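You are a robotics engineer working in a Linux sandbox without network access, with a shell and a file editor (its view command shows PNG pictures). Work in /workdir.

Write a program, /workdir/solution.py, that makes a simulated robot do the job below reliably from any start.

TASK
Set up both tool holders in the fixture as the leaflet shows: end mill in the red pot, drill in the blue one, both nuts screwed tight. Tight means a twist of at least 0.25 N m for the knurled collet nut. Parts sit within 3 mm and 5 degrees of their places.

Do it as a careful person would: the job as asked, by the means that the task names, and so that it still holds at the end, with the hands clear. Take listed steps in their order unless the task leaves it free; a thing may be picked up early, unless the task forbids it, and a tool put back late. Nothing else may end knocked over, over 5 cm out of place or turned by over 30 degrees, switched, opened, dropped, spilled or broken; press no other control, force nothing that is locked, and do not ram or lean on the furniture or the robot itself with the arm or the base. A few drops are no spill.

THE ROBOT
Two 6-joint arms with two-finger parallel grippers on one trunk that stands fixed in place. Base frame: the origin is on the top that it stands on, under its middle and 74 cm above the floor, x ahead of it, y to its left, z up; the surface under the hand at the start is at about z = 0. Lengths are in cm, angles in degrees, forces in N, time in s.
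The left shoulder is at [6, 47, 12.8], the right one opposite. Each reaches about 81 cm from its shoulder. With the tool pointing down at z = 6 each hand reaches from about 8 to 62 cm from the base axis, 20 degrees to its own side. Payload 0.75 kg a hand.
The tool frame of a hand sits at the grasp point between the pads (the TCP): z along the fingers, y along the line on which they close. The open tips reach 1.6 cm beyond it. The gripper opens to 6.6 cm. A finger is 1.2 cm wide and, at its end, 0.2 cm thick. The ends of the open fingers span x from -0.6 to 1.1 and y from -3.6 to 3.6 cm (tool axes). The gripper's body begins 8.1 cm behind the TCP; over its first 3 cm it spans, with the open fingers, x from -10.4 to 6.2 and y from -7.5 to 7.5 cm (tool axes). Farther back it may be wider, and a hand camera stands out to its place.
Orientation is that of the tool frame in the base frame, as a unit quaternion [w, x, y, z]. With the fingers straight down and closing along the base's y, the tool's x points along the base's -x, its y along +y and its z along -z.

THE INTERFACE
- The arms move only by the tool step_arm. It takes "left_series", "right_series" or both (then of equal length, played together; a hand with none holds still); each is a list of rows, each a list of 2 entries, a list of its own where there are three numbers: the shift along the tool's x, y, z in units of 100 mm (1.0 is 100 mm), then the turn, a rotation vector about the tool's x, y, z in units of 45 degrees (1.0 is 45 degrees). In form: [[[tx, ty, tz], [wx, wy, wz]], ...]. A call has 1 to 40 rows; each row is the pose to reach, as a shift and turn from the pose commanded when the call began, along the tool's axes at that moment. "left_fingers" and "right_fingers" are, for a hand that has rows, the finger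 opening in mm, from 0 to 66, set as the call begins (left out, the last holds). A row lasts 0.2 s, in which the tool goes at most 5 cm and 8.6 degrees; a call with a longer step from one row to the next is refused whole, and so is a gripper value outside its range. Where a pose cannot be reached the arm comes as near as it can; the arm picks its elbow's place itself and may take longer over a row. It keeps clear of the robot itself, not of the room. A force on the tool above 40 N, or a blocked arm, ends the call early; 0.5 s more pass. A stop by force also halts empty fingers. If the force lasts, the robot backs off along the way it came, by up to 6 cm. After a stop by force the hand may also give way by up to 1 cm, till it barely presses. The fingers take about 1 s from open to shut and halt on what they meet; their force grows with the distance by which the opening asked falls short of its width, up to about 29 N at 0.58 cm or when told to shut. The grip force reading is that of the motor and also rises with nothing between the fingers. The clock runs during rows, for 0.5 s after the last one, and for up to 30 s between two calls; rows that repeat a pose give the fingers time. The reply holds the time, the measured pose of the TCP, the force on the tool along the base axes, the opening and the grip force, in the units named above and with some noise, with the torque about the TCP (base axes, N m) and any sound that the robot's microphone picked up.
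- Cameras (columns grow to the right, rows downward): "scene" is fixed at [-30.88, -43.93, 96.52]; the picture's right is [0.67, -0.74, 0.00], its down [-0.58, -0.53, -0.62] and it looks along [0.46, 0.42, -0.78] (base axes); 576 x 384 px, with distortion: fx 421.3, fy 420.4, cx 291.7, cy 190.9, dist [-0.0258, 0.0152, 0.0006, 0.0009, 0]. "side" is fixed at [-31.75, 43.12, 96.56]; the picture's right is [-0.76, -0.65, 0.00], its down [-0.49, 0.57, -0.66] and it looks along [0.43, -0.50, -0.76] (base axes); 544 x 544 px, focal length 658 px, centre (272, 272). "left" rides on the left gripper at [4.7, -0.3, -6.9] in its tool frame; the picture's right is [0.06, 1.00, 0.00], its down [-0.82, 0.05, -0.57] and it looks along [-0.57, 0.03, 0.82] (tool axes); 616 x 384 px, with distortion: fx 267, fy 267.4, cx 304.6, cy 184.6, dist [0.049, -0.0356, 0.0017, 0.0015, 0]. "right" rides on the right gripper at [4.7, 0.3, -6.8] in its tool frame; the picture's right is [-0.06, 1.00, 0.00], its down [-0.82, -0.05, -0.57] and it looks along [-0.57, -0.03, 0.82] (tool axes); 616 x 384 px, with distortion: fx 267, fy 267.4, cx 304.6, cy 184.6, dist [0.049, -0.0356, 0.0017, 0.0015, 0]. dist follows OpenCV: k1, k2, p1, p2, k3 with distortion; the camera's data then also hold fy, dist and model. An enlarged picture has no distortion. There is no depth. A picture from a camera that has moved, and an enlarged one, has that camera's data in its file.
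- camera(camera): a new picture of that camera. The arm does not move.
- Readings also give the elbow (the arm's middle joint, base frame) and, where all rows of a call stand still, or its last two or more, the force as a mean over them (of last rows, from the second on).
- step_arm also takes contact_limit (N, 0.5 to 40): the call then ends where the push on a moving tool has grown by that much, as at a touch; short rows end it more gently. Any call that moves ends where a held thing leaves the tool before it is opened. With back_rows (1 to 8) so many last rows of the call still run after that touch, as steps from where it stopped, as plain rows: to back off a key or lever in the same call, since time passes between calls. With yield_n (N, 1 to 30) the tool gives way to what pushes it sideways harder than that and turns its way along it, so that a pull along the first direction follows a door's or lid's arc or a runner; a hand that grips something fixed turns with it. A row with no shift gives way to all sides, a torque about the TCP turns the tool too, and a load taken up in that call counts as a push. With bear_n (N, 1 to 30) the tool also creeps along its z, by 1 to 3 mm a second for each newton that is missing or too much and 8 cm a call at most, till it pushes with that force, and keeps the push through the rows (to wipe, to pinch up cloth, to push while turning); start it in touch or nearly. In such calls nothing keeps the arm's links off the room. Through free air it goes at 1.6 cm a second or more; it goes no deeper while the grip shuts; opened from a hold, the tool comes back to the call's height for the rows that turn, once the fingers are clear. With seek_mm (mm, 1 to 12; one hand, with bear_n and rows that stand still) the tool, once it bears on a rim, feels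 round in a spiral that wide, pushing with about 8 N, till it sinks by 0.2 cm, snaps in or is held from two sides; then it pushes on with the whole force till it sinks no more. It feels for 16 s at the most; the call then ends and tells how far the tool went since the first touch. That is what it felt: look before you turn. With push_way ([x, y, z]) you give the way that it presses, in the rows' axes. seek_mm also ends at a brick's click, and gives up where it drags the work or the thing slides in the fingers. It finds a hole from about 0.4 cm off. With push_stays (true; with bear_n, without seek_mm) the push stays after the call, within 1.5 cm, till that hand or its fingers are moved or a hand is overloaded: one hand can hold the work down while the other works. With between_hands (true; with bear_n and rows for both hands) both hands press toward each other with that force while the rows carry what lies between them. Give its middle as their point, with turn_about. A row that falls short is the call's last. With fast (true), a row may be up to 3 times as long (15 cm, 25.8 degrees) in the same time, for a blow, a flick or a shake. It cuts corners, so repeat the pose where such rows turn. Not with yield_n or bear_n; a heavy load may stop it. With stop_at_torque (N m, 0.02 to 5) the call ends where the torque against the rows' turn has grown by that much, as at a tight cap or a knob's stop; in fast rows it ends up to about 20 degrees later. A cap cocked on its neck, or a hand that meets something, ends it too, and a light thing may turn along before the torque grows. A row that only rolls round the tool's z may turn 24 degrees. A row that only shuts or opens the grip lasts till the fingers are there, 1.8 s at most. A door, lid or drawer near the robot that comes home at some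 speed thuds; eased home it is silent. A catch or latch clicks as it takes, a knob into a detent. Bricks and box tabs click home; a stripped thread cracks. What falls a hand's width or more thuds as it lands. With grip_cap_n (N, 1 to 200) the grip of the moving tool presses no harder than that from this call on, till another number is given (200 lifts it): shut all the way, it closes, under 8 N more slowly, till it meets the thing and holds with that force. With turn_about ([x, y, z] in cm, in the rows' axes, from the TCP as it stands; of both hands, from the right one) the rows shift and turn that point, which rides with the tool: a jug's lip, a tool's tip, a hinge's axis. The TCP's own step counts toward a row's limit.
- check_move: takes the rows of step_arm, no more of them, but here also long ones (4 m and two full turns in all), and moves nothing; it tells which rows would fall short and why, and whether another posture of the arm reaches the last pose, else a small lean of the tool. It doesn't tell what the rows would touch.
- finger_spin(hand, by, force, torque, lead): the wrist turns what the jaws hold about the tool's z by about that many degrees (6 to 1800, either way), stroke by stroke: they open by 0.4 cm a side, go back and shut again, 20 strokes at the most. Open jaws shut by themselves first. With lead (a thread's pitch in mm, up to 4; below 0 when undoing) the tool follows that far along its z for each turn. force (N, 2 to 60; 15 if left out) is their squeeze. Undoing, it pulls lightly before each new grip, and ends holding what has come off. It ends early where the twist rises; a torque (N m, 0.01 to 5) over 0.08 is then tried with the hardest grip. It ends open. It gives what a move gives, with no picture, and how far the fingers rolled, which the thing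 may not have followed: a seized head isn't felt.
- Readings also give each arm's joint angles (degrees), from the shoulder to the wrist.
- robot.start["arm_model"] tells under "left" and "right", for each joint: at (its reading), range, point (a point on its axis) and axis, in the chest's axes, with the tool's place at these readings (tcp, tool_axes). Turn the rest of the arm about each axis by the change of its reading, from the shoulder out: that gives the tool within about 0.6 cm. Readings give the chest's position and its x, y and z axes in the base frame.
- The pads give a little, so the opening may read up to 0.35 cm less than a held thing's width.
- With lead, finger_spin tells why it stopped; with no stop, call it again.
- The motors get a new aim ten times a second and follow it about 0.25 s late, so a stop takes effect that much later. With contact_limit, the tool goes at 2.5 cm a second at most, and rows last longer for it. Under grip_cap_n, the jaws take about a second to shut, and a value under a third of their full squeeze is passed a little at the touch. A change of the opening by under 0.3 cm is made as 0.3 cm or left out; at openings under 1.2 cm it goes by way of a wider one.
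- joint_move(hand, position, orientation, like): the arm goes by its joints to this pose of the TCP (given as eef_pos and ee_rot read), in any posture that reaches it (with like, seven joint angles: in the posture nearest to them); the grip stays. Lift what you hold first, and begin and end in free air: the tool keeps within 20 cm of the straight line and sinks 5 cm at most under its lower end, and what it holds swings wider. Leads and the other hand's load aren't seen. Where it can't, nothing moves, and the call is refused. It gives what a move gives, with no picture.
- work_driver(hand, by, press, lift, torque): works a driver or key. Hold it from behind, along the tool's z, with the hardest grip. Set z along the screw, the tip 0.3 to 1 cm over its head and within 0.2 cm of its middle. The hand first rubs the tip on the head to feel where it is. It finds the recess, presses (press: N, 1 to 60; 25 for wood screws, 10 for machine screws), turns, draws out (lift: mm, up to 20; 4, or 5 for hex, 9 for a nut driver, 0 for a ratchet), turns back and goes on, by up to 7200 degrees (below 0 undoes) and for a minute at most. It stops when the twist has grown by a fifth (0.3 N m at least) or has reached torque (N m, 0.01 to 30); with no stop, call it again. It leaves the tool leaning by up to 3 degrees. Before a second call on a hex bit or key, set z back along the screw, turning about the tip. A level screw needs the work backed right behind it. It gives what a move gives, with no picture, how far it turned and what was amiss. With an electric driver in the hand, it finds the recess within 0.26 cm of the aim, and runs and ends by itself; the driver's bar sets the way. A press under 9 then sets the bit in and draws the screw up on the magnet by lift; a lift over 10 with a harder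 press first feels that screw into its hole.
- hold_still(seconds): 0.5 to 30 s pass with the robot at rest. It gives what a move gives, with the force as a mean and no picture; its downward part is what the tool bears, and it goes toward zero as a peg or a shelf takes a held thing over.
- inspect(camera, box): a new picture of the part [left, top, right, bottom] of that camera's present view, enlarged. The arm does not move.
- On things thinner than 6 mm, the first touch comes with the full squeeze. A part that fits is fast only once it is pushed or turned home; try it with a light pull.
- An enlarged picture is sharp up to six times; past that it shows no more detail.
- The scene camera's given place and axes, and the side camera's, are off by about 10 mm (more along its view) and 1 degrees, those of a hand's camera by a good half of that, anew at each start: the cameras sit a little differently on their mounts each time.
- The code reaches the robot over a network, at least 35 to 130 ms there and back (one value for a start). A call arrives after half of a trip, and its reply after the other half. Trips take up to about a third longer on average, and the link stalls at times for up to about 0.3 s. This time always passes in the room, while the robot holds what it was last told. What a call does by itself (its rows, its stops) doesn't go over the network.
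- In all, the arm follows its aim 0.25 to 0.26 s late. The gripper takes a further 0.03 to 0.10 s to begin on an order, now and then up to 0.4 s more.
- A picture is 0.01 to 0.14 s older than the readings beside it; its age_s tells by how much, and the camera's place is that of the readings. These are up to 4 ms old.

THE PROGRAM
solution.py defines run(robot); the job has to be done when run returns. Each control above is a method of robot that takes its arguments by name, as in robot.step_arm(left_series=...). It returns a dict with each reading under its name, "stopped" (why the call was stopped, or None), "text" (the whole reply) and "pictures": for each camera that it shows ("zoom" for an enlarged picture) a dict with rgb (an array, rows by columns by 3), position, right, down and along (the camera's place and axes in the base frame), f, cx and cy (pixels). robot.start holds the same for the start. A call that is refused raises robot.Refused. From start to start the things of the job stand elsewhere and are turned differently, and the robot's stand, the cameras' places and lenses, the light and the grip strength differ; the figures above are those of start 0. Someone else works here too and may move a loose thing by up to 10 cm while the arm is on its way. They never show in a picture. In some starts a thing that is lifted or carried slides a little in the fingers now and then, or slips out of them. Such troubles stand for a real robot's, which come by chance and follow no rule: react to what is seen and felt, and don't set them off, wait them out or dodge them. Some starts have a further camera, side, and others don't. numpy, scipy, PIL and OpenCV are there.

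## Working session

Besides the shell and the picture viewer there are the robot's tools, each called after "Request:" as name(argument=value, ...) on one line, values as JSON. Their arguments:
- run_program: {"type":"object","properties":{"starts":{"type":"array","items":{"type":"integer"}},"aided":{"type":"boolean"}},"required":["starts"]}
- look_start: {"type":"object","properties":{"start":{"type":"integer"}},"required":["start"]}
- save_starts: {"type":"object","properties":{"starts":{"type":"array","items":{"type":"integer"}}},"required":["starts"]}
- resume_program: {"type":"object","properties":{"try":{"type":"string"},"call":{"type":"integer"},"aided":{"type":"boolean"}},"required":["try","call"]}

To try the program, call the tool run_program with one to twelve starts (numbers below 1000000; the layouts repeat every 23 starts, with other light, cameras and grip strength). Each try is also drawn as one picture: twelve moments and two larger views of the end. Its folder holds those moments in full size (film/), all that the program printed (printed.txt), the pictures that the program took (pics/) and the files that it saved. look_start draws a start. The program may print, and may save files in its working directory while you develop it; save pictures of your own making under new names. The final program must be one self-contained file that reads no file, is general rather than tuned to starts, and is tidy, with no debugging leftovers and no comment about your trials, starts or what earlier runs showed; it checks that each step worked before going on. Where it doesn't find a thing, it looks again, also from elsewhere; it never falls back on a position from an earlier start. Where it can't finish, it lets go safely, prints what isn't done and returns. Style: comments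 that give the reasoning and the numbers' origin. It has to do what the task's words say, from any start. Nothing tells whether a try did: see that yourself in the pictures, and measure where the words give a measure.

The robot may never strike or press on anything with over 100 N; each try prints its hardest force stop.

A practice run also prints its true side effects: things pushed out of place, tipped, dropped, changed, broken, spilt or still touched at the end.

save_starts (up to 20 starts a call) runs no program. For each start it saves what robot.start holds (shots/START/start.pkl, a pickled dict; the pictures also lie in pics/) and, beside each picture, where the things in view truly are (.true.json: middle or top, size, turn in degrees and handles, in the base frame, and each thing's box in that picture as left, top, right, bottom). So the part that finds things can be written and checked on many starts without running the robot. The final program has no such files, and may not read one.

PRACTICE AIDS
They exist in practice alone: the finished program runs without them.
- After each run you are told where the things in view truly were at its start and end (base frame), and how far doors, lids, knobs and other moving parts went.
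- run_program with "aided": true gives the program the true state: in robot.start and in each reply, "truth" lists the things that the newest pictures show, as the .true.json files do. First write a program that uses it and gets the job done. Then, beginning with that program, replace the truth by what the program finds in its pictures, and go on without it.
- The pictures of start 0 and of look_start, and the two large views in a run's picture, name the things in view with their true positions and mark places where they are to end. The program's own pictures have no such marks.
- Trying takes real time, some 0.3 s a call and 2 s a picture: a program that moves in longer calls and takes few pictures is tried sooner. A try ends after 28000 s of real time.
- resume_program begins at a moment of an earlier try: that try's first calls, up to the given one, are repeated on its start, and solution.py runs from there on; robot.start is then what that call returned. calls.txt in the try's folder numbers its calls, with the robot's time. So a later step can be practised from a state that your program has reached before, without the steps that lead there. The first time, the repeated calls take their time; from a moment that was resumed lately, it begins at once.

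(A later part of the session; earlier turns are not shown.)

```bash
cd /workdir; cat src/50_bench.py
```

```text
# ---------------------------------------------------------------------------------------------
# The bench: what is known of it, getting about over it, and finding things on it.
# ---------------------------------------------------------------------------------------------

class Stuck(Exception):
    """A step could not be done this time."""


class Unseen(Stuck):
    """There is no place to take a picture from."""


class Unanchored(Stuck):
    """A picture that should show the fixture does not."""


class Lost(Stuck):
    """A thing was looked for all over the bench in vain."""


def area(xs, ys, step):
    return grid(np.arange(*xs, step), np.arange(*ys, step))


# How far a guess may be off (shift, turn): for what stands flat, and for what may lean or lie.
FLAT = np.diag([1, 1, 0.02, 0.002, 0.002, 0.12])
LOOSE = np.diag([0.6, 0.6, 0.5, 0.15, 0.15, 0.15])
SMALL = np.diag([0.4, 0.4, 0.2, 0.05, 0.05, 0.15])

# To find a thing: its solid, the paint that tells it from others, its rests (on the table, on the
# board, in the board's holes or in the stand), the spots to try first, and how coarse these are.
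Kind = namedtuple('Kind', 'solid mark rests home spread')
LEFT_SIDE, RIGHT_SIDE = area((-10, 42), (-2, 44), 1.0), area((-2, 36), (-42, -8), 0.5)
TABLE_TOP = area((-21, 57), (-64, 57), 0.5)
KINDS = {
    'leaflet': Kind(LEAFLET, 'paper', resting(LEAFLET, [13.3], yaws=36), area((32, 54), (-28, 16), 2), FLAT),
    'board': Kind(BOARD, 'cream', resting(BOARD, [1.18], yaws=24)[:12], area((0, 36), (-42, -8), 1.5), FLAT),
    'stand': Kind(STAND, 'cream', resting(STAND, [4.41], yaws=24)[:12], area((-4, 38), (0, 38), 1.5), FLAT),
}
for colour, coat in (('blue', 'gold'), ('red', 'violet')):
    collet, cutter = COLLETS[colour], CUTTERS[colour]
    KINDS[colour, 'holder'] = Kind(HOLDER, None, np.concatenate(
        [resting(HOLDER, [6.45, 8], [0, 180]), resting(HOLDER, [2.2], [78, 95], 24),
         resting(HOLDER, [3.2], [65, 90, 115], 24)]), LEFT_SIDE, LOOSE)
    KINDS[colour, 'collet'] = Kind(collet, colour, np.concatenate(
        [resting(collet, [1.7, 2.5, 3.8], [0, 180]),
         resting(collet, [1.15, 3.25], [83], 12)]), RIGHT_SIDE, SMALL)
    KINDS[colour, 'cutter'] = Kind(cutter, coat, np.concatenate(
        [resting(cutter, [4.9], [0, 180]), resting(cutter, [0.5, 2.6], [90], 24),
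         resting(cutter, [1.6], [65, 115], 24)]), RIGHT_SIDE, SMALL)
    KINDS[colour, 'nut'] = Kind(NUT, 'black', np.concatenate(
        [resting(NUT, [1.2, 3.3]), resting(NUT, [2.1, 4.1], [90], 8)]), RIGHT_SIDE, SMALL)

# Until it is found, the leaflet may be anywhere at the back. Parts may be moved at any time, so
# the hands travel above a standing holder's height on the left and a cutter's on the right.
UNSEEN_LEAFLET = Thing(Solid([block('other', (28, 58), (-42, 28), (0, 27.5))]))
LITTER = [Thing(Solid([block('other', (-14, 42), ys, (-20, top))]))
          for ys, top in (((-4, 44), 13.5), ((-44, 0), 9))]


def tool_attitude(arm, point, tilt=0.0, lean=0.0, roll=0.0):
    """The tool pointing down over a point, tilted outward, leant sideways and rolled."""
    bearing = heading(point - arm.shoulder[:3, 3])
    return spin(Z, bearing) @ spin(Y, np.pi - tilt) @ spin(X, lean) @ spin(Z, roll)


def effort(a, b):
    """Roughly the seconds that a move from the joints a to b takes."""
    return (np.abs(b - a) * (3.0, 3.0, 2.5, 1.6, 1.6, 1.6)).max(-1)


def duration(path):
    return effort(path[:-1], path[1:]).sum()


def join_trees(trees, clear):
    """Grow two lists of paths, each from one end of a move, toward random postures till they meet."""
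    ends = np.array([tree[0][0] for tree in trees])
    low = np.maximum(ends.min(0) - np.array([20, 25, 40, 40, 40, 60]) * DEG, LOWEST)
    high = np.minimum(ends.max(0) + np.array([20, 25, 40, 40, 40, 60]) * DEG, HIGHEST)
    low[4] = max(low[4], 15 * DEG)

    def nearest(tree, q):
        return tree[effort(np.array([path[-1] for path in tree]), q).argmin()]

    for turn in range(600):
        target = RNG.uniform(low, high)
        branch = nearest(trees[turn % 2], target)
        q = branch[-1] + (target - branch[-1]) * min(1, 0.7 / effort(branch[-1], target))
        if clear(branch[-1], q):
            trees[turn % 2].append(branch + [q])
            a, b = (nearest(tree, q) for tree in trees)
            if clear(a[-1], b[-1]):
                return np.array(a + b[::-1])
    return None


def shortened(path, clear):
    """The path with random corners cut."""
    for _ in range(30):
        i, j = np.sort(RNG.integers(len(path) - 1, size=2))
        a, b = (path[k] + RNG.choice([0, 0.5, 1]) * (path[k + 1] - path[k]) for k in (i, j))
        cut = np.vstack([path[:i + 1], a, b, path[j + 1:]])
        if duration(cut) < duration(path) - 0.05 and clear(a, b):
            path = cut[np.r_[True, effort(cut[:-1], cut[1:]) > 1e-9]]
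    return path


def at_rest(name, T):
    """A small part that is nearly upright is exactly so, on the table, in the board or on it."""
    if name[1] not in BOARD_PLACES or T[2, 2] < np.cos(20 * DEG):
        return T
    middle, floors = place(T, KINDS[name].solid.middle), np.array([0, 0.8, 2.08])
    floor = floors[np.abs(floors - T[2, 3]).argmin()]
    return pose((middle[0], middle[1], floor)) if abs(floor - T[2, 3]) < 0.5 else T


class Bench:
    """things are the places of all that is found, views the pictures that still hold good,
    and held is the name of what is in a hand, with its pose in the tool's frame."""

    def __init__(self, robot):
        self.left, self.right = Arm(robot, 'left'), Arm(robot, 'right')
        self.things, self.views, self.held, self.active = {}, [], {}, self.left

    def known(self, *but):
        return [thing for name, thing in self.things.items() if name not in but] + ROOM

    def obstacles(self, *but):
        return self.known(*but, *self.held) + ([] if 'leaflet' in self.things else [UNSEEN_LEAFLET])

    def cargo(self):
        """Small balls all over what is held, in the tool's frame."""
        for name, grip in self.held.items():
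            return balls(place(grip, KINDS[name].solid.skin), 0.3)
        return None

    # -- getting about ------------------------------------------------------------------------

    def route(self, arm, goal, margin=2.0):
        """Joint waypoints to the goal that keep the margin, or None.

        The margin allows for the sag and lag of a moving arm. Over an end that is itself nearer
        to something, the path need only not come nearer still."""
        ends = np.array([arm.q, goal])
        tools = arm.tool_at(ends, arm.load)
        rules = [(things, cargo, slope, arm.clearance(ends, things, carried=cargo) - 0.3)
                 for things, cargo, slope in ((LITTER, None, 1.0), (self.obstacles(), self.cargo(), 0.15))]

        def clear(a, b):
            qs = np.linspace(a, b, 3 + int(effort(a, b) / 0.1))
            away = np.linalg.norm(arm.tool_at(qs, arm.load)[:, None, :2, 3] - tools[:, :2, 3], axis=2)
            return all((arm.clearance(qs[k::3], things, carried=cargo)
                        >= np.minimum(margin, (gaps + slope * away[k::3]).min(1))).all()
                       for k in range(3) for things, cargo, slope, gaps in rules)

        # Mostly it is enough to rise at the one end and come down at the other.
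        trees = []
        for end, tool in zip(ends, tools):
            rises = arm.solve(pose(np.outer((3, 6, 10, 15, 20), Z)) @ tool)
            trees.append([[end]] + [[end, q] for q in rises if np.isfinite(q).all() and clear(end, q)])
        paths = [np.array(a + b[::-1]) for a, b in product(*trees)]
        for path, (a, b) in sorted(zip(paths, product(*trees)), key=lambda item: duration(item[0])):
            if clear(a[-1], b[-1]):
                return path[1:]
        path = join_trees(trees, clear)
        return None if path is None else shortened(path, clear)[1:]

    def move(self, arm, path, speed, **options):
        if path is None or not np.isfinite(path).all():
            raise Stuck(f'no clear way for the {arm.side} arm')
        if not arm.follow(path, speed, **options):
            reason = arm.reply['stopped'] or 'out of reach'
            if "robot's body" in arm.reply['text']:
                self.shy_away(arm)
            raise Stuck(f'the {arm.side} arm was stopped ({reason})')

    def shy_away(self, arm):
        """The robot judges its distance from its own parts by the bare readings. Where it has
        refused to go on, the nearest part gets a wider berth. Small steps away from there are
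        refused as well, so the hand makes one of 2.5 cm, to where it has the most room."""
        gaps = arm.gaps(arm.q[None], TRUNK)[2:, 0]
        if gaps.min() < 3:
            TRUNK[gaps.argmin()].berth += max(gaps.min(), 0) + 0.3
        steps = arm.solve(pose(np.multiply.outer(BEARINGS, (0.8, 1.6, 2.5)).swapaxes(1, 2)) @ arm.tool)
        steps = steps[np.isfinite(steps).all((1, 2))]
        if len(steps):
            room = arm.clearance(steps.reshape(-1, 6), self.obstacles(), carried=self.cargo())
            best = steps[room.reshape(-1, 3).sum(1).argmax(), -1]
            arm.send(np.tile(arm.aim + best - arm.q, (2, 1)))

    def travel(self, arm, goal, speed=20.0, **options):
        path = self.route(arm, goal)
        self.move(arm, self.route(arm, goal, margin=1.0) if path is None else path, speed, **options)

    def park(self, arm):
        """High at the arm's own side, where it is in nobody's way."""
        goal = np.array([-5 * arm.sign, 0, 75, 0, 105, 0]) * DEG
        if effort(arm.q, goal) > 0.2:
            self.travel(arm, goal)

    def use(self, arm):
        """Only one arm is over the bench at a time."""
        self.park(self.left if arm is self.right else self.right)
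        self.active = arm
        return arm

    def arm_for(self, point):
        """The arm on that point's side. The middle of the bench is as good for either."""
        return self.use(self.active if abs(point[1] + 3) < 11 else self.left if point[1] > 0 else self.right)

    # -- looking ------------------------------------------------------------------------------

    def sees(self, view, camera, points, but=()):
        """Which points a hand's camera at this pose would show, its fingers as in the view."""
        seen = view.shows(place(inverse(camera), points))
        for thing in self.known(*but, *self.held):
            seen[seen] = ~thing.hides(camera[:3, 3], points[seen])
        return seen

    def look_at(self, arm, points, distance, earlier=(), but=(), slant=0.0):
        """Take a picture of the points, as near and as slanted as asked if there is room for that."""
        for scale, least in ((1, slant), (1.25, slant / 2), (1.6, 0)):
            for q in self.viewpoints(arm, points, distance * scale, earlier, but, least):
                path = self.route(arm, q)
                if path is not None:
                    self.move(arm, path, 20, opening=None if self.held else WIDE_OPEN)
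                    return self.look(arm)
        raise Unseen(f'no place for the {arm.side} hand to look from')

    def viewpoints(self, arm, points, distance, earlier, but, slant):
        """The best few postures in which the camera shows the points, and from another side than
        in the earlier views. slant is the least angle of the line of sight from the vertical."""
        need, before = np.ones(len(points)), []
        for view in earlier:
            rays = points - view.eye
            seen = self.sees(view, view.T, points, but) & (np.linalg.norm(rays, axis=1) < 1.6 * distance)
            need = need * np.where(seen, 0.45, 1)
            before.append((seen, rays))
        count = 800
        aims = points[RNG.choice(len(points), count, p=need / need.sum())]
        aims = (aims + np.average(points, 0, need)) / 2
        attitudes = RNG.uniform(-1, 1, (3, count)) * [[50], [35], [140]] * DEG
        cameras = tool_attitude(arm, aims, *attitudes) @ arm.mount
        # The upper middle of the picture, 15 degrees off the camera's axis, is clear of the fingers.
        sight = rotate(cameras, [(0, -0.26, 0.97)])[:, 0]
        cameras[:, :3, 3] = aims - sight * distance * RNG.uniform(0.9, 1.35, (count, 1))
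        qs = arm.solve(cameras @ inverse(arm.mount))
        slants = angle_between(sight, -Z)
        good = np.flatnonzero(np.isfinite(qs[:, 0]) & (slants >= slant) & (slants < 60 * DEG))
        if len(good):
            room = arm.clearance(qs[good], self.obstacles() + LITTER, WIDE_OPEN, self.cargo())
            good = good[room > 2.0][:80]
        merit = np.zeros(len(good))
        for i, k in enumerate(good):
            rays = points - cameras[k, :3, 3]
            worth = need * self.sees(arm.first_view, cameras[k], points, but)
            worth *= np.minimum(1, 1.2 * distance / np.linalg.norm(rays, axis=1)) ** 2
            for seen, old in before:
                worth *= np.where(seen, np.minimum(1, 0.2 + angle_between(rays, old) / (35 * DEG)), 1)
            merit[i] = worth.sum() / (6 + effort(arm.q, qs[k]))
        return qs[good[np.argsort(-merit)[:min(3, (merit > 0).sum())]]]

    def look_over(self, arm, name, earlier=(), slant=0.0):
        """Take a close picture of a thing whose place is known."""
        thing = self.things[name]
        axis = np.outer(np.linspace(0, thing.solid.high[2], 30), Z)
        points = place(thing.T, np.vstack([some(thing.solid.creases[:, :3], 100), axis]))
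        points = points[np.min([other.gap(points) for other in self.known(name)], 0) > 0.1]
        return self.look_at(arm, some(points, 40), 18 + thing.solid.radius, earlier, [name], slant)

    def look(self, arm):
        """Take a picture; where it shows the fixture, that sharpens the arm's calibration."""
        view = arm.look()
        for name, grip in self.held.items():
            self.things[name].T = view.tool @ grip
        fit = self.sight_fixture(view)
        view.anchored = fit is not None
        if view.anchored:
            flat = pose(place(fit.T, 6 * Z) * (1, 1, 0), heading(fit.T[:3, 0]) * Z)
            fixture = self.things.setdefault('fixture', Thing(FIXTURE, flat))
            # The fixture stands loose. After eight sightings an arm is true to 2 mm from near by,
            # and to a degree more from afar. If the plate's ends are off by more, it has moved.
            off = np.linalg.norm(place(flat - fixture.T, np.outer((-10, 10), X)), axis=1).max()
            far = max(np.linalg.norm(view.eye - fixture.middle) - 18, 0)
            if len(arm.sightings) >= 4 and off > max(0.35, 2.35 - len(arm.sightings) / 4) + 0.025 * far:
                self.shift_fixture(flat)
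            arm.add_sighting(view, fit)
            # Once other things are placed by it, the fixture's place is no longer open to change.
            free = len(self.things) == 1
            arms = [one for one in (self.left, self.right) if one.sightings] if free else [arm]
            calibrate(arms, fixture, free)
            view.place()
        self.views = self.views[-13:] + [view]
        return view

    def with_fixture_at(self, T):
        """The things as they would be if the fixture had gone to T with all that is in its pots."""
        things, before = dict(self.things), self.things['fixture'].T
        for name, thing in self.things.items():
            over_pots = (np.abs(place(inverse(before), thing.middle)[:2]) < (7.6, 3.1)).all()
            if over_pots and name not in self.held:
                things[name] = Thing(thing.solid, T @ inverse(before) @ thing.T)
        return things

    def shift_fixture(self, T):
        """Move the fixture to T, and rewrite the sightings as if it had always been there."""
        change = inverse(self.things['fixture'].T) @ T
        for arm in (self.left, self.right):
            arm.sightings = [(q, load, seen @ change, spread) for q, load, seen, spread in arm.sightings]
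        for name, thing in self.with_fixture_at(T).items():
            self.things[name].T = thing.T

    def sight_fixture(self, view):
        """The fixture's fit in a view, or None. It is sought where it was, near there, and all over."""
        def fit_at(T, *how):
            things = self.with_fixture_at(T) if self.things else {}
            others = [thing for name, thing in things.items() if name != 'fixture']
            return Fit(FIXTURE, T, [view], others + ROOM, *how)

        last, calibrated = self.things.get('fixture'), len(view.arm.sightings) >= 3
        if calibrated:
            fit = fit_at(last.T, LOOSE / 3)
            if fit.count < 60 or fit.support > 0.62:
                return fit if fit.count >= 60 else None
            view.expect([TABLE] + self.known('fixture'))
            fit = fit_at(polish(FIXTURE, last.T[None], [view], FLAT / 2)[0], LOOSE / 3)
            if fit.count >= 80 and fit.support > 0.68:
                return fit
        # An uncalibrated hand may point 10 degrees off: 7 cm sideways and 3 cm in height at the table.
        view.expect([TABLE] + ROOM + [self.things[name] for name in self.held])
        rests = resting(FIXTURE, FIXTURE.middle[2] + np.array([0] if calibrated else [-3, 0, 3]), yaws=20)
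        if last is not None:
            rests = rests[angle_between(rests[:, :3, 0], last.T[:3, 0]) < 45 * DEG]
        found = search(FIXTURE, rests, area((0, 34), (-26, 16), 1.5), [view], LOOSE * 1.5)
        fits = [fit_at(T, LOOSE * 2, (8, 6, 4, 3, 2, 2)) for T in found]
        fits = [fit for fit in fits if fit.count > 250 and fit.support > 0.62]
        # True fits score 1.3 to 1.8 in edges and colours together, chance fits under 1.1.
        scores = [fit.support + view.rate(FIXTURE, fit.T[None])[0] for fit in fits]
        return fits[np.argmax(scores)] if max(scores, default=0) > 1.25 else None

    def look_at_fixture(self, arm, earlier):
        if 'fixture' in self.things:
            points = place(self.things['fixture'].T, some(FIXTURE.creases[:, :3], 50))
        else:
            points = np.insert(area((6, 28), (-16, 6), 4), 2, 4, axis=1)
        return self.look_at(arm, points, 32, earlier, ['fixture'], 15 * DEG)

    def get_bearings(self, arm):
        """Find the camera's mount and the fixture, and calibrate the arm on four sightings."""
        mounted, views = arm.find_mount(arm.first_view), []
        for _ in range(10):
            views.append(self.look_at_fixture(arm, views))
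            if not mounted:
                arm.sightings.clear()
                mounted = arm.find_mount(views[-1])
            if len(arm.sightings) >= 4:
                return
        raise Stuck(f'the {arm.side} hand cannot make out its fingers and the fixture')

    # -- finding ------------------------------------------------------------------------------

    def candidates(self, name, views, last, spots):
        """Poses for a thing, the likeliest first: near its last one, at its places on the board,
        caught on top of a pot or of what stands in it, and only then at any of the spots."""
        solid, _, rests, _, spread = KINDS[name]
        guesses = [] if last is None else [last.T]
        if name[1] in BOARD_PLACES and 'board' in self.things:
            guesses += list(self.things['board'].T @ pose(BOARD_PLACES[name[1]]))
        polished = [polish(solid, T[None], views, spread * 0.6) for T in guesses]
        if last is not None:
            perches = grid(list(POT_X.values()), (0,), (11 if solid is HOLDER else 16,)) - solid.middle
            polished += [anyhow(solid, T, views, 1.3) for T in self.things['fixture'].T @ pose(perches)]
        yield from (T for T, score in sorted(polished, key=lambda item: -item[1]) if score > 0)
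        yield from search(solid, rests, spots, views, spread, 4)

    def spot(self, name, spots, last=None, doubted=()):
        """Search the views for a thing. Its pose and True if two near views from different sides
        show it; else the pose that is most worth a closer look, or None, and False."""
        solid, mark, _, _, spread = KINDS[name]
        views, others, hopes = self.views, self.known(name), [(0, None)]
        for view in views:
            view.place()
            view.expect([TABLE] + others)
        for T in self.candidates(name, views, last, spots) if views else ():
            middle = place(T, solid.middle)
            if any(twin.solid is solid and np.linalg.norm(middle - twin.middle) < 2.5 for twin in others):
                continue
            scores, poses = map(np.array, zip(*[view.witness(solid, T) for view in views]))
            # The right part agrees by 0.4 or more in a near view, a wrong one by -0.4 or less.
            share = agreement(solid, poses, views, mark)
            # From beyond 35 cm a small part is only a dozen pixels wide.
            rays = np.array([view.eye for view in views]) - middle
            votes = np.flatnonzero((scores > 0.25) & (np.linalg.norm(rays, axis=1) < 32 + 2 * solid.radius))
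            if share > 0.1 and angle_between(rays[votes, None], rays[votes]).max(initial=0) > 25 * DEG:
                near = [views[k] for k in votes[np.argsort(np.linalg.norm(rays[votes], axis=1))]]
                if not isinstance(name, str):
                    near = near[:4]
                    T = tumble(solid, T, near, others, spread)
                supports = [Fit(solid, view.witness(solid, T)[1], [view], others, spread / 2).support
                            for view in near]
                # A holder that is fitted wrongly may still have half of its edges supported.
                if np.mean(supports) > (0.57 if solid is HOLDER else 0.45) and sunk(solid, T) < 0.9:
                    return at_rest(name, Fit(solid, T, near, others, spread / 2).T), True
            doubts = sum(np.linalg.norm(middle - point) < 1.5 for point in doubted)
            if share > -0.3 and scores.max() > 0.25 and doubts < 4:
                hopes.append(((scores.max() + share + 0.3) / (1 + doubts / 2), T))
        return max(hopes, key=lambda hope: hope[0])[1], False

    def find(self, name):
        """Look about till a thing is found: round where it last was, then on its own side of the
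        bench, then all over. Where it seems to be gets a closer look, four at most for one place."""
        kind, last, doubted = KINDS[name], self.things.pop(name, None), []
        regions = [kind.home] * 6
        if last is not None:
            regions = [TABLE_TOP[np.linalg.norm(TABLE_TOP - last.middle[:2], axis=1) < 16]] * 3 + regions[3:]
        if not isinstance(name, str):
            left, front = TABLE_TOP[:, 1] > 0, TABLE_TOP[:, 0] > 15
            for quarter in (left & front, left & ~front, ~left & ~front, ~left & front):
                regions += [TABLE_TOP[quarter]] * 3
        for region in regions:
            points = np.insert(some(region, 120), 2, 2, axis=1)
            for glance in range(4):
                T, sure = self.spot(name, region, last, doubted)
                if sure:
                    self.things[name] = Thing(kind.solid, T)
                    return
                if T is None or glance == 3:
                    break
                doubted.append(place(T, kind.solid.middle))
                self.glance(place(T, some(kind.solid.creases[:, :3], 120)), 18 + kind.solid.radius, 25 * DEG)
            self.glance(points, 32, 0)
        raise Lost(f'the {describe(name)} is not to be seen')

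    def glance(self, points, distance, slant):
        """Look at the points from a new side, if a hand can get to see them at all."""
        with suppress(Unseen):
            self.look_at(self.arm_for(points.mean(0)), points, distance, self.views, slant=slant)


def describe(name):
    if isinstance(name, str):
        return name
    colour, part = name
    if part == 'cutter':
        return {'red': 'end mill', 'blue': 'drill'}[colour]
    return f'{part} for the {colour} pot'
```

```bash
cd /workdir; cat src/60_hands.py
```

```text
# ---------------------------------------------------------------------------------------------
# Taking parts up, carrying them and putting them down.
# ---------------------------------------------------------------------------------------------

# A way to hold a part: the height on it, its width there, how far the fingertips go past that
# point, how much less it is liked than the best way, where across the pads it lies, and whether
# they close on its ends. The pads' middle is 0.35 cm beside the wrist's axis.
# A holder is held by its flange, at its centre of mass: elsewhere its weight turns it in the pads.
Hold = namedtuple('Hold', 'height width depth cost aside endwise', defaults=[0.35, False])
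HOLDS, SPARE_HOLDS = {}, {}  # The spare ones only serve to move a part into the open.
for colour, shank in (('red', 1.2), ('blue', 0.8)):
    HOLDS[colour, 'holder'] = [Hold(8.2, 4.6, 1.0, 0), Hold(8.2, 4.6, 0.6, 1)]
    SPARE_HOLDS[colour, 'holder'] = [Hold(5.95, 2.95, 1.2, 3), Hold(6.1, 3.0, 0.7, 4), Hold(5.5, 2.8, 0.7, 5),
                                     Hold(10.3, 3.2, 0.8, 6), Hold(11.9, 3.2, 0.7, 9)]
    HOLDS[colour, 'collet'] = [Hold(2.75, 2.53, 0.5, 0)]
    SPARE_HOLDS[colour, 'collet'] = [Hold(1.0, 2.4, 0.5, 3), Hold(1.7, 3.4, 0.4, 6, endwise=True)]
    HOLDS[colour, 'cutter'] = [Hold(3.5, shank, 0.8, 0), Hold(3.5, shank, 0.1, 1)]
    SPARE_HOLDS[colour, 'cutter'] = [Hold(height, shank, 0.15, 4) for height in (1.0, 5.5, 7.2)]
    HOLDS[colour, 'nut'] = [Hold(1.4, 4.12, 0.9, 0)]
    SPARE_HOLDS[colour, 'nut'] = [Hold(0.7, 4.12, 0.7, 3), Hold(1.2, 2.4, 0.2, 6, endwise=True)]
MASSES = {'holder': 0.45, 'collet': 0.05, 'cutter': 0.05, 'nut': 0.1}  # kg, from steel's density
HOVER = 7.0  # From this far off, the fingertips clear every part by 3 cm and the camera sees it.

# The way in, as heights of a part's foot over the table: clear of all that is in the pot, just
# over its own hole, well into that hole, and where it is let go; and how exactly it is lined up.
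Way = namedtuple('Way', 'over near entered home tolerance')
WAYS_IN = {'holder': Way(11.2, 11.2, 7.0, 2.9, 0.25), 'collet': Way(16.2, 15.4, 13.4, 12.7, 0.1),
           'cutter': Way(17.8, 16.5, 14.7, 13.8, 0.07), 'nut': Way(21.0, 15.5, 14.5, 14.5, 0.05)}

Grasp = namedtuple('Grasp', 'arm hold grip opening')


def pad(hold):
    """The point in the tool's frame where the pads meet the part."""
    return np.array([hold.aside, 0, 1.6 - hold.depth])


def grip_for(hold, slant, turn=0.0):
    """A part's pose in the tool's frame. At slant 0 the fingers come from its top end, at 90
    degrees from the side; turn is about its own axis."""
    return (pose(pad(hold)) @ spin(Y, slant - np.pi) @ spin(X, hold.endwise * np.pi / 2)
            @ spin(Z, turn) @ pose(-hold.height * Z))


class Hands(Bench):
    """grasp says how the part in the hand was taken, sits is its pose in the camera's frame and
    alike the pictures that this was read from. failures counts what has gone wrong with the
    present part, and misses how often since it was taken. done lists the parts that were seen
    to be in place, and tight the nuts that were felt to be so."""

    def __init__(self, robot):
        super().__init__(robot)
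        self.grasp, self.sits, self.alike = None, None, []
        self.failures, self.misses, self.done, self.tight = 0, 0, [], []

    def over_pot(self, name, z):
        """The pose of a part on its pot's axis, with its lower end at the height z."""
        return self.things['fixture'].T @ pose((POT_X[name[0]], 0, z))

    # -- planning -----------------------------------------------------------------------------

    def posture(self, arm, name, hold, grip, spare):
        """Joints that hold a part upright over its pot, from which it can go straight down into
        it or up by spare, with their cost. The part may face any way. None and inf for none."""
        top, bottom = WAYS_IN[name[1]].over, WAYS_IN[name[1]].home
        tools = self.over_pot(name, 0) @ spin(Z, np.arange(0, 360, 5) * DEG) @ inverse(grip)
        beyond, high, near, low = (arm.solve(pose(z * Z) @ tools)
                                   for z in (top + spare, top, bottom + 0.7, bottom))
        swing = np.abs(high - low).max(1)
        good = np.flatnonzero(np.isfinite(beyond + near).all(1) & (swing < 40 * DEG))
        if not len(good):
            return None, np.inf
        gaps = arm.clearance(near[good], self.obstacles(name), hold.width + 1.0)
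        # Bent wrists and elbows are the more exact, and roll joints should not be near their ends.
        cost = (0.5 * np.abs(high[good][:, [3, 5]]).sum(1) + 2 * swing[good] - 2 * np.minimum(gaps, 1.5)
                - 2 * np.minimum(high[good][:, [2, 4]], 1).sum(1) + np.where(gaps < 0.5, np.inf, 7))
        return (high[good[cost.argmin()]], cost.min()) if np.isfinite(cost.min()) else (None, np.inf)

    def grasps(self, arm, name, T, holds, slants):
        """The clear ways to pinch a part at T, best first. slants gives each slant's cost."""
        part, others = Thing(KINDS[name].solid, T), self.obstacles(name)
        turn, slant = grid(np.arange(0, 360, 6) * DEG, list(slants)).T
        options = []
        for hold in holds:
            grips = grip_for(hold, slant, turn)
            tools = T @ inverse(grips)
            # Steep fingers are safest, and those that close level lift nothing as they shut.
            cost = (hold.cost + np.tile(list(slants.values()), 60) + np.abs(arm.solve(tools)[:, 5]) / 3
                    + angle_between(tools[:, :3, 2], -Z) / (25 * DEG) + np.abs(tools[:, 2, 1]) * 4)
            for spare, extra in ((2.0, 0), (1.2, 0.6), (0.6, 1.5)):
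                options += [(cost[k] + extra, min(hold.width + spare, WIDE_OPEN), hold, grips[k])
                            for k in np.flatnonzero((tools[:, 2, 2] < -0.5) & np.isfinite(cost))]
        options.sort(key=lambda option: option[0])
        for first in range(0, len(options), 600):
            batch, found = options[first:first + 600], []
            for opening, hold in {option[1:3] for option in batch}:
                costs, grips = map(np.array, zip(*[(o[0], o[3]) for o in batch if o[1:3] == (opening, hold)]))
                low, near, high = (arm.solve(T @ inverse(grips) @ pose(-back * Z))
                                   for back in (0, 0.8, HOVER))
                room = arm.clearance(near, others, opening)
                clear = (room > 0.2) & (np.abs(high - low).max(1) < 40 * DEG)
                for qs, things, gape, least in ((low, [], opening, min(0.12 * hold.width, 0.4)),
                                                (low, others, opening, 0.1), (high, others, opening, 1.2),
                                                (low, [part], hold.width + 0.3, 0.1)):
                    if clear.any():
                        clear[clear] = arm.clearance(qs[clear], things, gape) > least
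                costs += 4 * np.maximum(1 - room, 0)
                found += [(costs[k], Grasp(arm, hold, grips[k], opening)) for k in np.flatnonzero(clear)]
            yield from (grasp for _, grasp in sorted(found, key=lambda item: item[0])[:20])

    def lift_path(self, grasp, name, T):
        """Joint waypoints that raise a part from T till it is 1.5 cm clear of everything, or None.
        Near the wall lamp or the ends of its reach, the arm may have to tilt the hand as it rises
        or draw it back; but what is deep in a hole has to come straight up."""
        arm, others, tool = grasp.arm, self.obstacles(name), T @ inverse(grasp.grip)
        point = place(tool, pad(grasp.hold))
        sideways = np.cross(Z, unit(point - arm.shoulder[:3, 3]))
        for tilt, way in ((0, Z), (15, Z), (-15, Z), (0, unit(Z - tool[:3, 2]))):
            rises = np.outer(np.arange(16), way)
            skin = place(pose(rises) @ T, KINDS[name].solid.skin)
            gaps = np.min([thing.gap(skin).min(1) for thing in others], 0)
            rises = rises[1:max(4, 1 + np.argmax(np.r_[gaps[:-1] > 1.5, True]))]
            turns = spin(sideways, tilt * DEG * np.linspace(0, 1, len(rises)))
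            qs = arm.solve(pose(rises) @ about(point, turns) @ tool)
            if np.isfinite(qs).all() and np.abs(np.diff(qs, axis=0)).max() < 12 * DEG:
                clear = arm.clearance(qs, others, grasp.hold.width) > np.minimum(0.1 * rises[:, 2], 1)
                if clear.all() and (way is Z or gaps.min() > -0.4):
                    return qs
            if gaps[1] < -0.4:
                break
        return None

    def choose(self, name, direct):
        """The best grasp of the nearer arm that has one, or None.

        The part keeps its slant in the hand, so with direct the hand must be able to take on that
        slant at the pot."""
        # After a failure, chance has a say, so that the same grasp is not tried over and over.
        T, holds = self.things[name].T, [hold._replace(cost=hold.cost + self.failures * RNG.random())
                                         for hold in HOLDS[name] + ([] if direct else SPARE_HOLDS[name])]
        for arm in sorted((self.left, self.right), key=lambda arm: -arm.sign * T[1, 3]):
            slants = {}
            for slant in np.arange(-70, 71, 10) * DEG if direct else np.arange(-170, 181, 10) * DEG:
                # Along a holder, a finger could sink into one of its slots.
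                if name[1] != 'holder' or abs(wrap(slant, np.pi)) > 35 * DEG:
                    # A part that is taken from its lower end cannot be turned over in the same go.
                    cost = self.slant_cost(arm, name, slant) if direct else 8 * (abs(slant) > 145 * DEG)
                    slants[slant] = cost + self.failures * RNG.random()
            for grasp in self.grasps(arm, name, T, holds, slants):
                if self.lift_path(grasp, name, T) is not None:
                    return grasp
        return None

    def slant_cost(self, arm, name, slant):
        """How awkward a slant is at the pot. Near -33 degrees the camera sees a part end on."""
        hold = HOLDS[name][0]
        # The part may slide in the grip, so 1.5 cm of reach is kept in hand.
        cost = self.posture(arm, name, hold, grip_for(hold, slant), 1.5)[1] / 2 + abs(slant) / (25 * DEG)
        return cost + 3 * max(0, 1 - abs(slant + 33 * DEG) / (30 * DEG)) + (slant > 0 and name[1] == 'holder')

    # -- taking up ----------------------------------------------------------------------------

    def confirm(self, view, name):
        """Sharpen a part's pose from a near view. False if it is no longer there."""
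        thing, others = self.things[name], self.known(name)
        view.expect([TABLE] + others)
        upright = thing.T[2, 2] > 0.9999
        spread = np.diag([0.25, 0.25] + ([0.03, 0.002, 0.002, 0.2] if upright else [0.08, 0.03, 0.03, 0.04]))
        guess, score = polish(thing.solid, thing.T @ turns_of(thing.solid), [view], spread)
        fit = Fit(thing.solid, guess, [view], others, spread)
        there = fit.support > 0.4 and score > 0.2 and np.linalg.norm(fit.T[:3, 3] - thing.T[:3, 3]) < 1.0
        if there:
            thing.T = fit.T
        return there

    def take(self, grasp, name):
        """Go to just above a part, look once more, go down, shut the fingers and lift."""
        arm, hold, thing = self.use(grasp.arm), grasp.hold, self.things[name]
        self.grasp, before, tool = grasp, thing.T, thing.T @ inverse(grasp.grip)
        self.travel(arm, arm.solve(tool @ pose(-HOVER * Z)), opening=grasp.opening)
        self.views.clear()
        if not self.confirm(self.look(arm), name):
            raise Stuck(f'the {describe(name)} is no longer where it was')
        self.views.clear()
        # The hand follows the part's axis, but not its turn about that axis, which does not matter.
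        tool = pose(thing.T[:3, 3]) @ aligning(before[:3, 2], thing.T[:3, 2]) @ pose(-before[:3, 3]) @ tool
        near = tool @ pose(-(HOVER - 1) * Z)
        self.move(arm, np.vstack([arm.line(near), arm.line(tool @ pose(-0.2 * Z), near)]), 7, free=False)
        if arm.settle(pad(hold), place(tool, pad(hold)), 0.15) > 0.3:
            raise Stuck(f'the fingers did not get down to the {describe(name)}')
        self.grip(grasp, name)
        path = self.lift_path(self.grasp, name, arm.tool @ self.held[name])
        self.move(arm, self.lift_path(grasp, name, before) if path is None else path, 8, free=False)
        self.measure(arm, name)

    def grip(self, grasp, name):
        """Shut the fingers on the part between them."""
        arm, hold, thing = grasp.arm, grasp.hold, self.things[name]
        arm.fingers(0)
        # The pads give by up to 0.35 cm, and across its slots a flange is 0.3 cm narrower.
        if not max(hold.width - 0.75, 0.3) < arm.opening < max(hold.width, 2 * thing.solid.high[1]) + 0.25:
            raise Stuck(f'the fingers missed the {describe(name)}')
        # The pads centre the part and square it to themselves.
        grip = inverse(arm.tool) @ thing.T
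        square = unit(grip[:3, 2] * (Y if hold.endwise else X + Z))
        grip = about(pad(hold), aligning(grip[:3, 2], square)) @ grip
        grip[1, 3] -= place(grip, hold.height * Z)[1]
        self.held[name], self.grasp, self.alike, self.misses = grip, grasp._replace(grip=grip), [], 0
        arm.carry(MASSES[name[1]])

    # -- in the hand --------------------------------------------------------------------------

    def measure(self, arm, name):
        """See how the part sits in the fingers. One picture can mislead, as steel mirrors what is
        round it; so the first two that show the part alike are read together, and that reading
        stands till a picture shows that it has shifted."""
        if arm.opening < 0.5 * self.grasp.hold.width:
            self.let_go(arm)
            raise Stuck(f'the {describe(name)} slipped out of the fingers')
        view, thing = self.look(arm), self.things[name]
        thing.T = view.tool @ self.held[name]
        view.expect([TABLE] + self.known(name))
        if not (self.alike and view.repeats(self.alike[-1], thing)):
            self.alike, self.grasp = [], self.grasp._replace(grip=self.held[name])
        if len(self.alike) < 2:
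            self.alike.append(view)
            self.sits = inverse(view.T) @ self.pose_in_hand(name, [one.as_if(view) for one in self.alike])
        thing.T, self.held[name] = view.T @ self.sits, arm.mount @ self.sits
        return view

    def pose_in_hand(self, name, views):
        """A part can only slide and swing between the pads, and mostly does neither; so the
        farther a pose is from the one before, the better it has to fit."""
        solid, others, tool = KINDS[name].solid, self.known(name), views[-1].tool
        grip, hinge = self.grasp.grip, pad(self.grasp.hold)
        height = place(inverse(grip), hinge)[2]
        slides = np.linspace(-2.5, 2.5, 51)
        slides = slides[np.abs(height - slides - solid.middle[2]) < solid.middle[2] + 0.3]
        swings = np.arange(-90, 91, 3) * DEG
        across, along, swing = grid(np.linspace(-0.4, 0.4, 5), np.r_[0, slides], swings).T
        shifts = pose(np.outer(along, Z) + np.outer(across, np.cross(grip[1, :3], Z)))
        poses = tool @ about(hinge, spin(Y, swing)) @ grip @ shifts
        doubt = across ** 2 * (2.5 if name[1] == 'cutter' else 1) + 0.05 * np.abs(along) + 0.2 * np.abs(swing)
        scores, guesses = 2 * rate(solid, poses, views, 6) / len(views) - doubt, [(tool @ grip, -0.1)]
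        for _ in range(4):
            k = scores.argmax()
            guesses.append((poses[k], doubt[k]))
            scores[(np.abs(swing - swing[k]) < 4 * DEG) & (np.abs(along - along[k]) < 0.15)] = -np.inf
        play = np.array([0.1, 0.03, 0.1, 0.005, 1.5 * DEG, 0.005])
        fits = [Fit(solid, T, views, others, freedom(solid, T, tool @ pose(hinge), play), (4, 3, 2, 2))
                for T, _ in guesses]
        return likeliest(solid, fits, views, [doubt for _, doubt in guesses]).T

    def let_go(self, arm):
        """Open a little first, so that a round part comes to rest between the fingers."""
        self.held.clear()
        self.views.clear()
        arm.fingers(arm.opening + 0.35)
        arm.fingers(min(self.grasp.hold.width + 1.0, WIDE_OPEN))
        arm.carry(0.0)

    def line_up(self, arm, name, z, tolerance, aside=(0, 0, 0)):
        """By sight, bring the held part upright over its pot, its foot no lower than z."""
        for _ in range(4):
            # Part and fingers may hide the fixture; one look from aside then has to do. A holder,
            # with 1 cm of play, does not need even that.
            if not self.measure(arm, name).anchored and name[1] != 'holder' and not self.misses:
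                raise Unanchored('the fixture is not to be seen where it was')
            T = self.things[name].T
            foot = self.over_pot(name, max(z, T[2, 3]))[:3, 3] + aside
            if np.linalg.norm(T[:3, 3] - foot) < 0.5 and angle_between(T[:3, 2], Z) < 1.5 * DEG:
                break
            path = arm.line(pose(foot) @ aligning(T[:3, 2], Z) @ pose(-T[:3, 3]) @ arm.tool)
            if np.isfinite(path).all():
                self.move(arm, path, 5, free=False)
        if arm.settle(self.held[name][:3, 3], foot, tolerance, 0.05) > 2 * tolerance + 0.05:
            raise Stuck(f'the {describe(name)} cannot be lined up')

    def lower(self, arm, by, speed=5):
        """Go straight down (up, for less than 0). Returns how far short of that the hand stops."""
        goal = pose(-by * Z) @ arm.tool
        self.move(arm, arm.line(goal), speed, free=False)
        return arm.tool[2, 3] - goal[2, 3]

    def withdraw(self, arm):
        """Back off along the fingers, or more steeply if that keeps the arm farther from things."""
        options = []
        for rise in (0, 0.5, 1.5, 10):
            path = arm.line(pose(HOVER * unit(rise * Z - arm.tool[:3, 2])) @ arm.tool)
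            reached = np.isfinite(path[:, 0])
            if reached.any():
                crowding = (np.maximum(1.5 - arm.gaps(path[reached], self.known()), 0) ** 2).mean(1).sum()
                options.append((crowding + 0.1 * len(options) - reached.mean(), path[reached]))
        if options:
            self.move(arm, min(options, key=lambda option: option[0])[1], 10, free=False)

    def put_down(self, arm, name):
        """Set the held part on a free piece of table, if possible where it is easily taken up again.

        A collet or a nut stands there if it is in line with the hand; all else is laid down."""
        solid, grip, others = KINDS[name].solid, self.held[name], self.obstacles()
        slant = np.pi / 2 if self.grasp.hold.endwise else np.arctan2(-grip[0, 2], -grip[2, 2])
        # Tilted by over 40 degrees, the hand's body would touch the table.
        squat = name[1] in ('collet', 'nut')
        if squat and not 42 * DEG < abs(slant) < 145 * DEG:
            level, regrip = spin(Y, np.pi - wrap(slant, np.pi)) @ grip, grip
        else:
            # A long part lets the hand stay steeper, as it swings flat when its end touches down.
            tilt = (40 if squat else 25) * DEG
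            swung = np.copysign(np.clip(abs(slant), np.pi / 2 - tilt, np.pi / 2 + tilt), slant)
            grip = about(pad(self.grasp.hold), spin(Y, swung - slant)) @ grip
            level = spin(Y, np.pi - swung + np.copysign(np.pi / 2, swung)) @ grip
            regrip = grip_for(HOLDS[name][-1], -60 * DEG, -heading(level[2, :3]))
        level[:3, 3] -= place(level, solid.middle)
        level[2, 3] += sunk(solid, level)
        spots = some(TABLE_TOP[(np.abs(TABLE_TOP - (20, 20 * arm.sign)) < (24, 22)).all(1)], 2500)
        poses = pose(np.insert(spots, 2, 0, axis=1)) @ spin(Z, RNG.uniform(0, 2 * np.pi, len(spots))) @ level
        axis = place(poses, np.outer(np.linspace(0, solid.high[2], 5), Z))
        room = np.min([thing.gap(axis).min(1) for thing in others], 0) - solid.high[1]
        for grips in ([grip, regrip], [grip]):
            tools = poses[:, None] @ inverse(np.array(grips))
            # Raised by 3 cm or more, the hand should have that much room all round.
            stops = [pose(HOVER * Z) @ tools, tools @ pose(-HOVER * Z), pose(3 * Z) @ tools, tools]
            qs = arm.solve(np.stack(stops, 1))
            cost = effort(arm.q, qs[:, 0, 0]) - np.minimum(room, 6)
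            for k in np.argsort(cost):
                if room[k] > 2 and np.isfinite(qs[k]).all() and (
                        arm.clearance(qs[k, :3].reshape(-1, 6), others, WIDE_OPEN) > 2.5).all():
                    self.travel(arm, qs[k, 0, 0], 15)
                    self.measure(arm, name)
                    return self.set_down(arm, name, poses[k])
        raise Stuck(f'there is no room to put the {describe(name)} down')

    def set_down(self, arm, name, T):
        """Lower the held part till it lies as in T. If it has swung in the fingers, the end that
        touches the table first stays there while the hand goes on along an arc."""
        thing, point = self.things[name], place(arm.tool, pad(self.grasp.hold))
        skin = place(thing.T, thing.solid.skin)
        lowest = skin[skin[:, 2].argmin()]
        lever, height = point - lowest, place(T, self.grasp.hold.height * Z)[2]
        # Aiming 0.4 cm too low sets it down with some 4 N; dropped, it would roll away.
        heights = np.linspace(max(lever[2], height), height - 0.4, 6)
        run = np.sqrt(np.maximum(lever @ lever - heights ** 2, 0)) - np.linalg.norm(lever[:2])
        shifts = np.outer(np.maximum(run, 0), unit(lever * (1, 1, 0))) + np.outer(heights - point[2], Z)
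        tools = pose(shifts) @ arm.tool
        self.move(arm, np.vstack([arm.line(tools[0]), arm.solve(tools)]), 6, free=False)
        thing.T = pose(shifts[-1] * (1, 1, 0)) @ T
        self.let_go(arm)
        self.withdraw(arm)

    def fetch(self, name):
        """Take a part so that it can be put in its place. If need be, it is first moved into the
        open, or the loose parts round it are moved away."""
        for _ in range(6):
            grasp = self.choose(name, True)
            if grasp is not None:
                return self.take(grasp, name)
            apart = {other: np.linalg.norm(thing.middle - self.things[name].middle)
                     for other, thing in self.things.items() if other in HOLDS and other not in self.done}
            for other in sorted(apart, key=apart.get):
                grasp = self.choose(other, False) if apart[other] < 11 else None
                if grasp is not None:
                    break
            else:
                break
            self.take(grasp, other)
            self.put_down(grasp.arm, other)
            self.find(other)
        raise Stuck(f'the fingers cannot get at the {describe(name)}')
```

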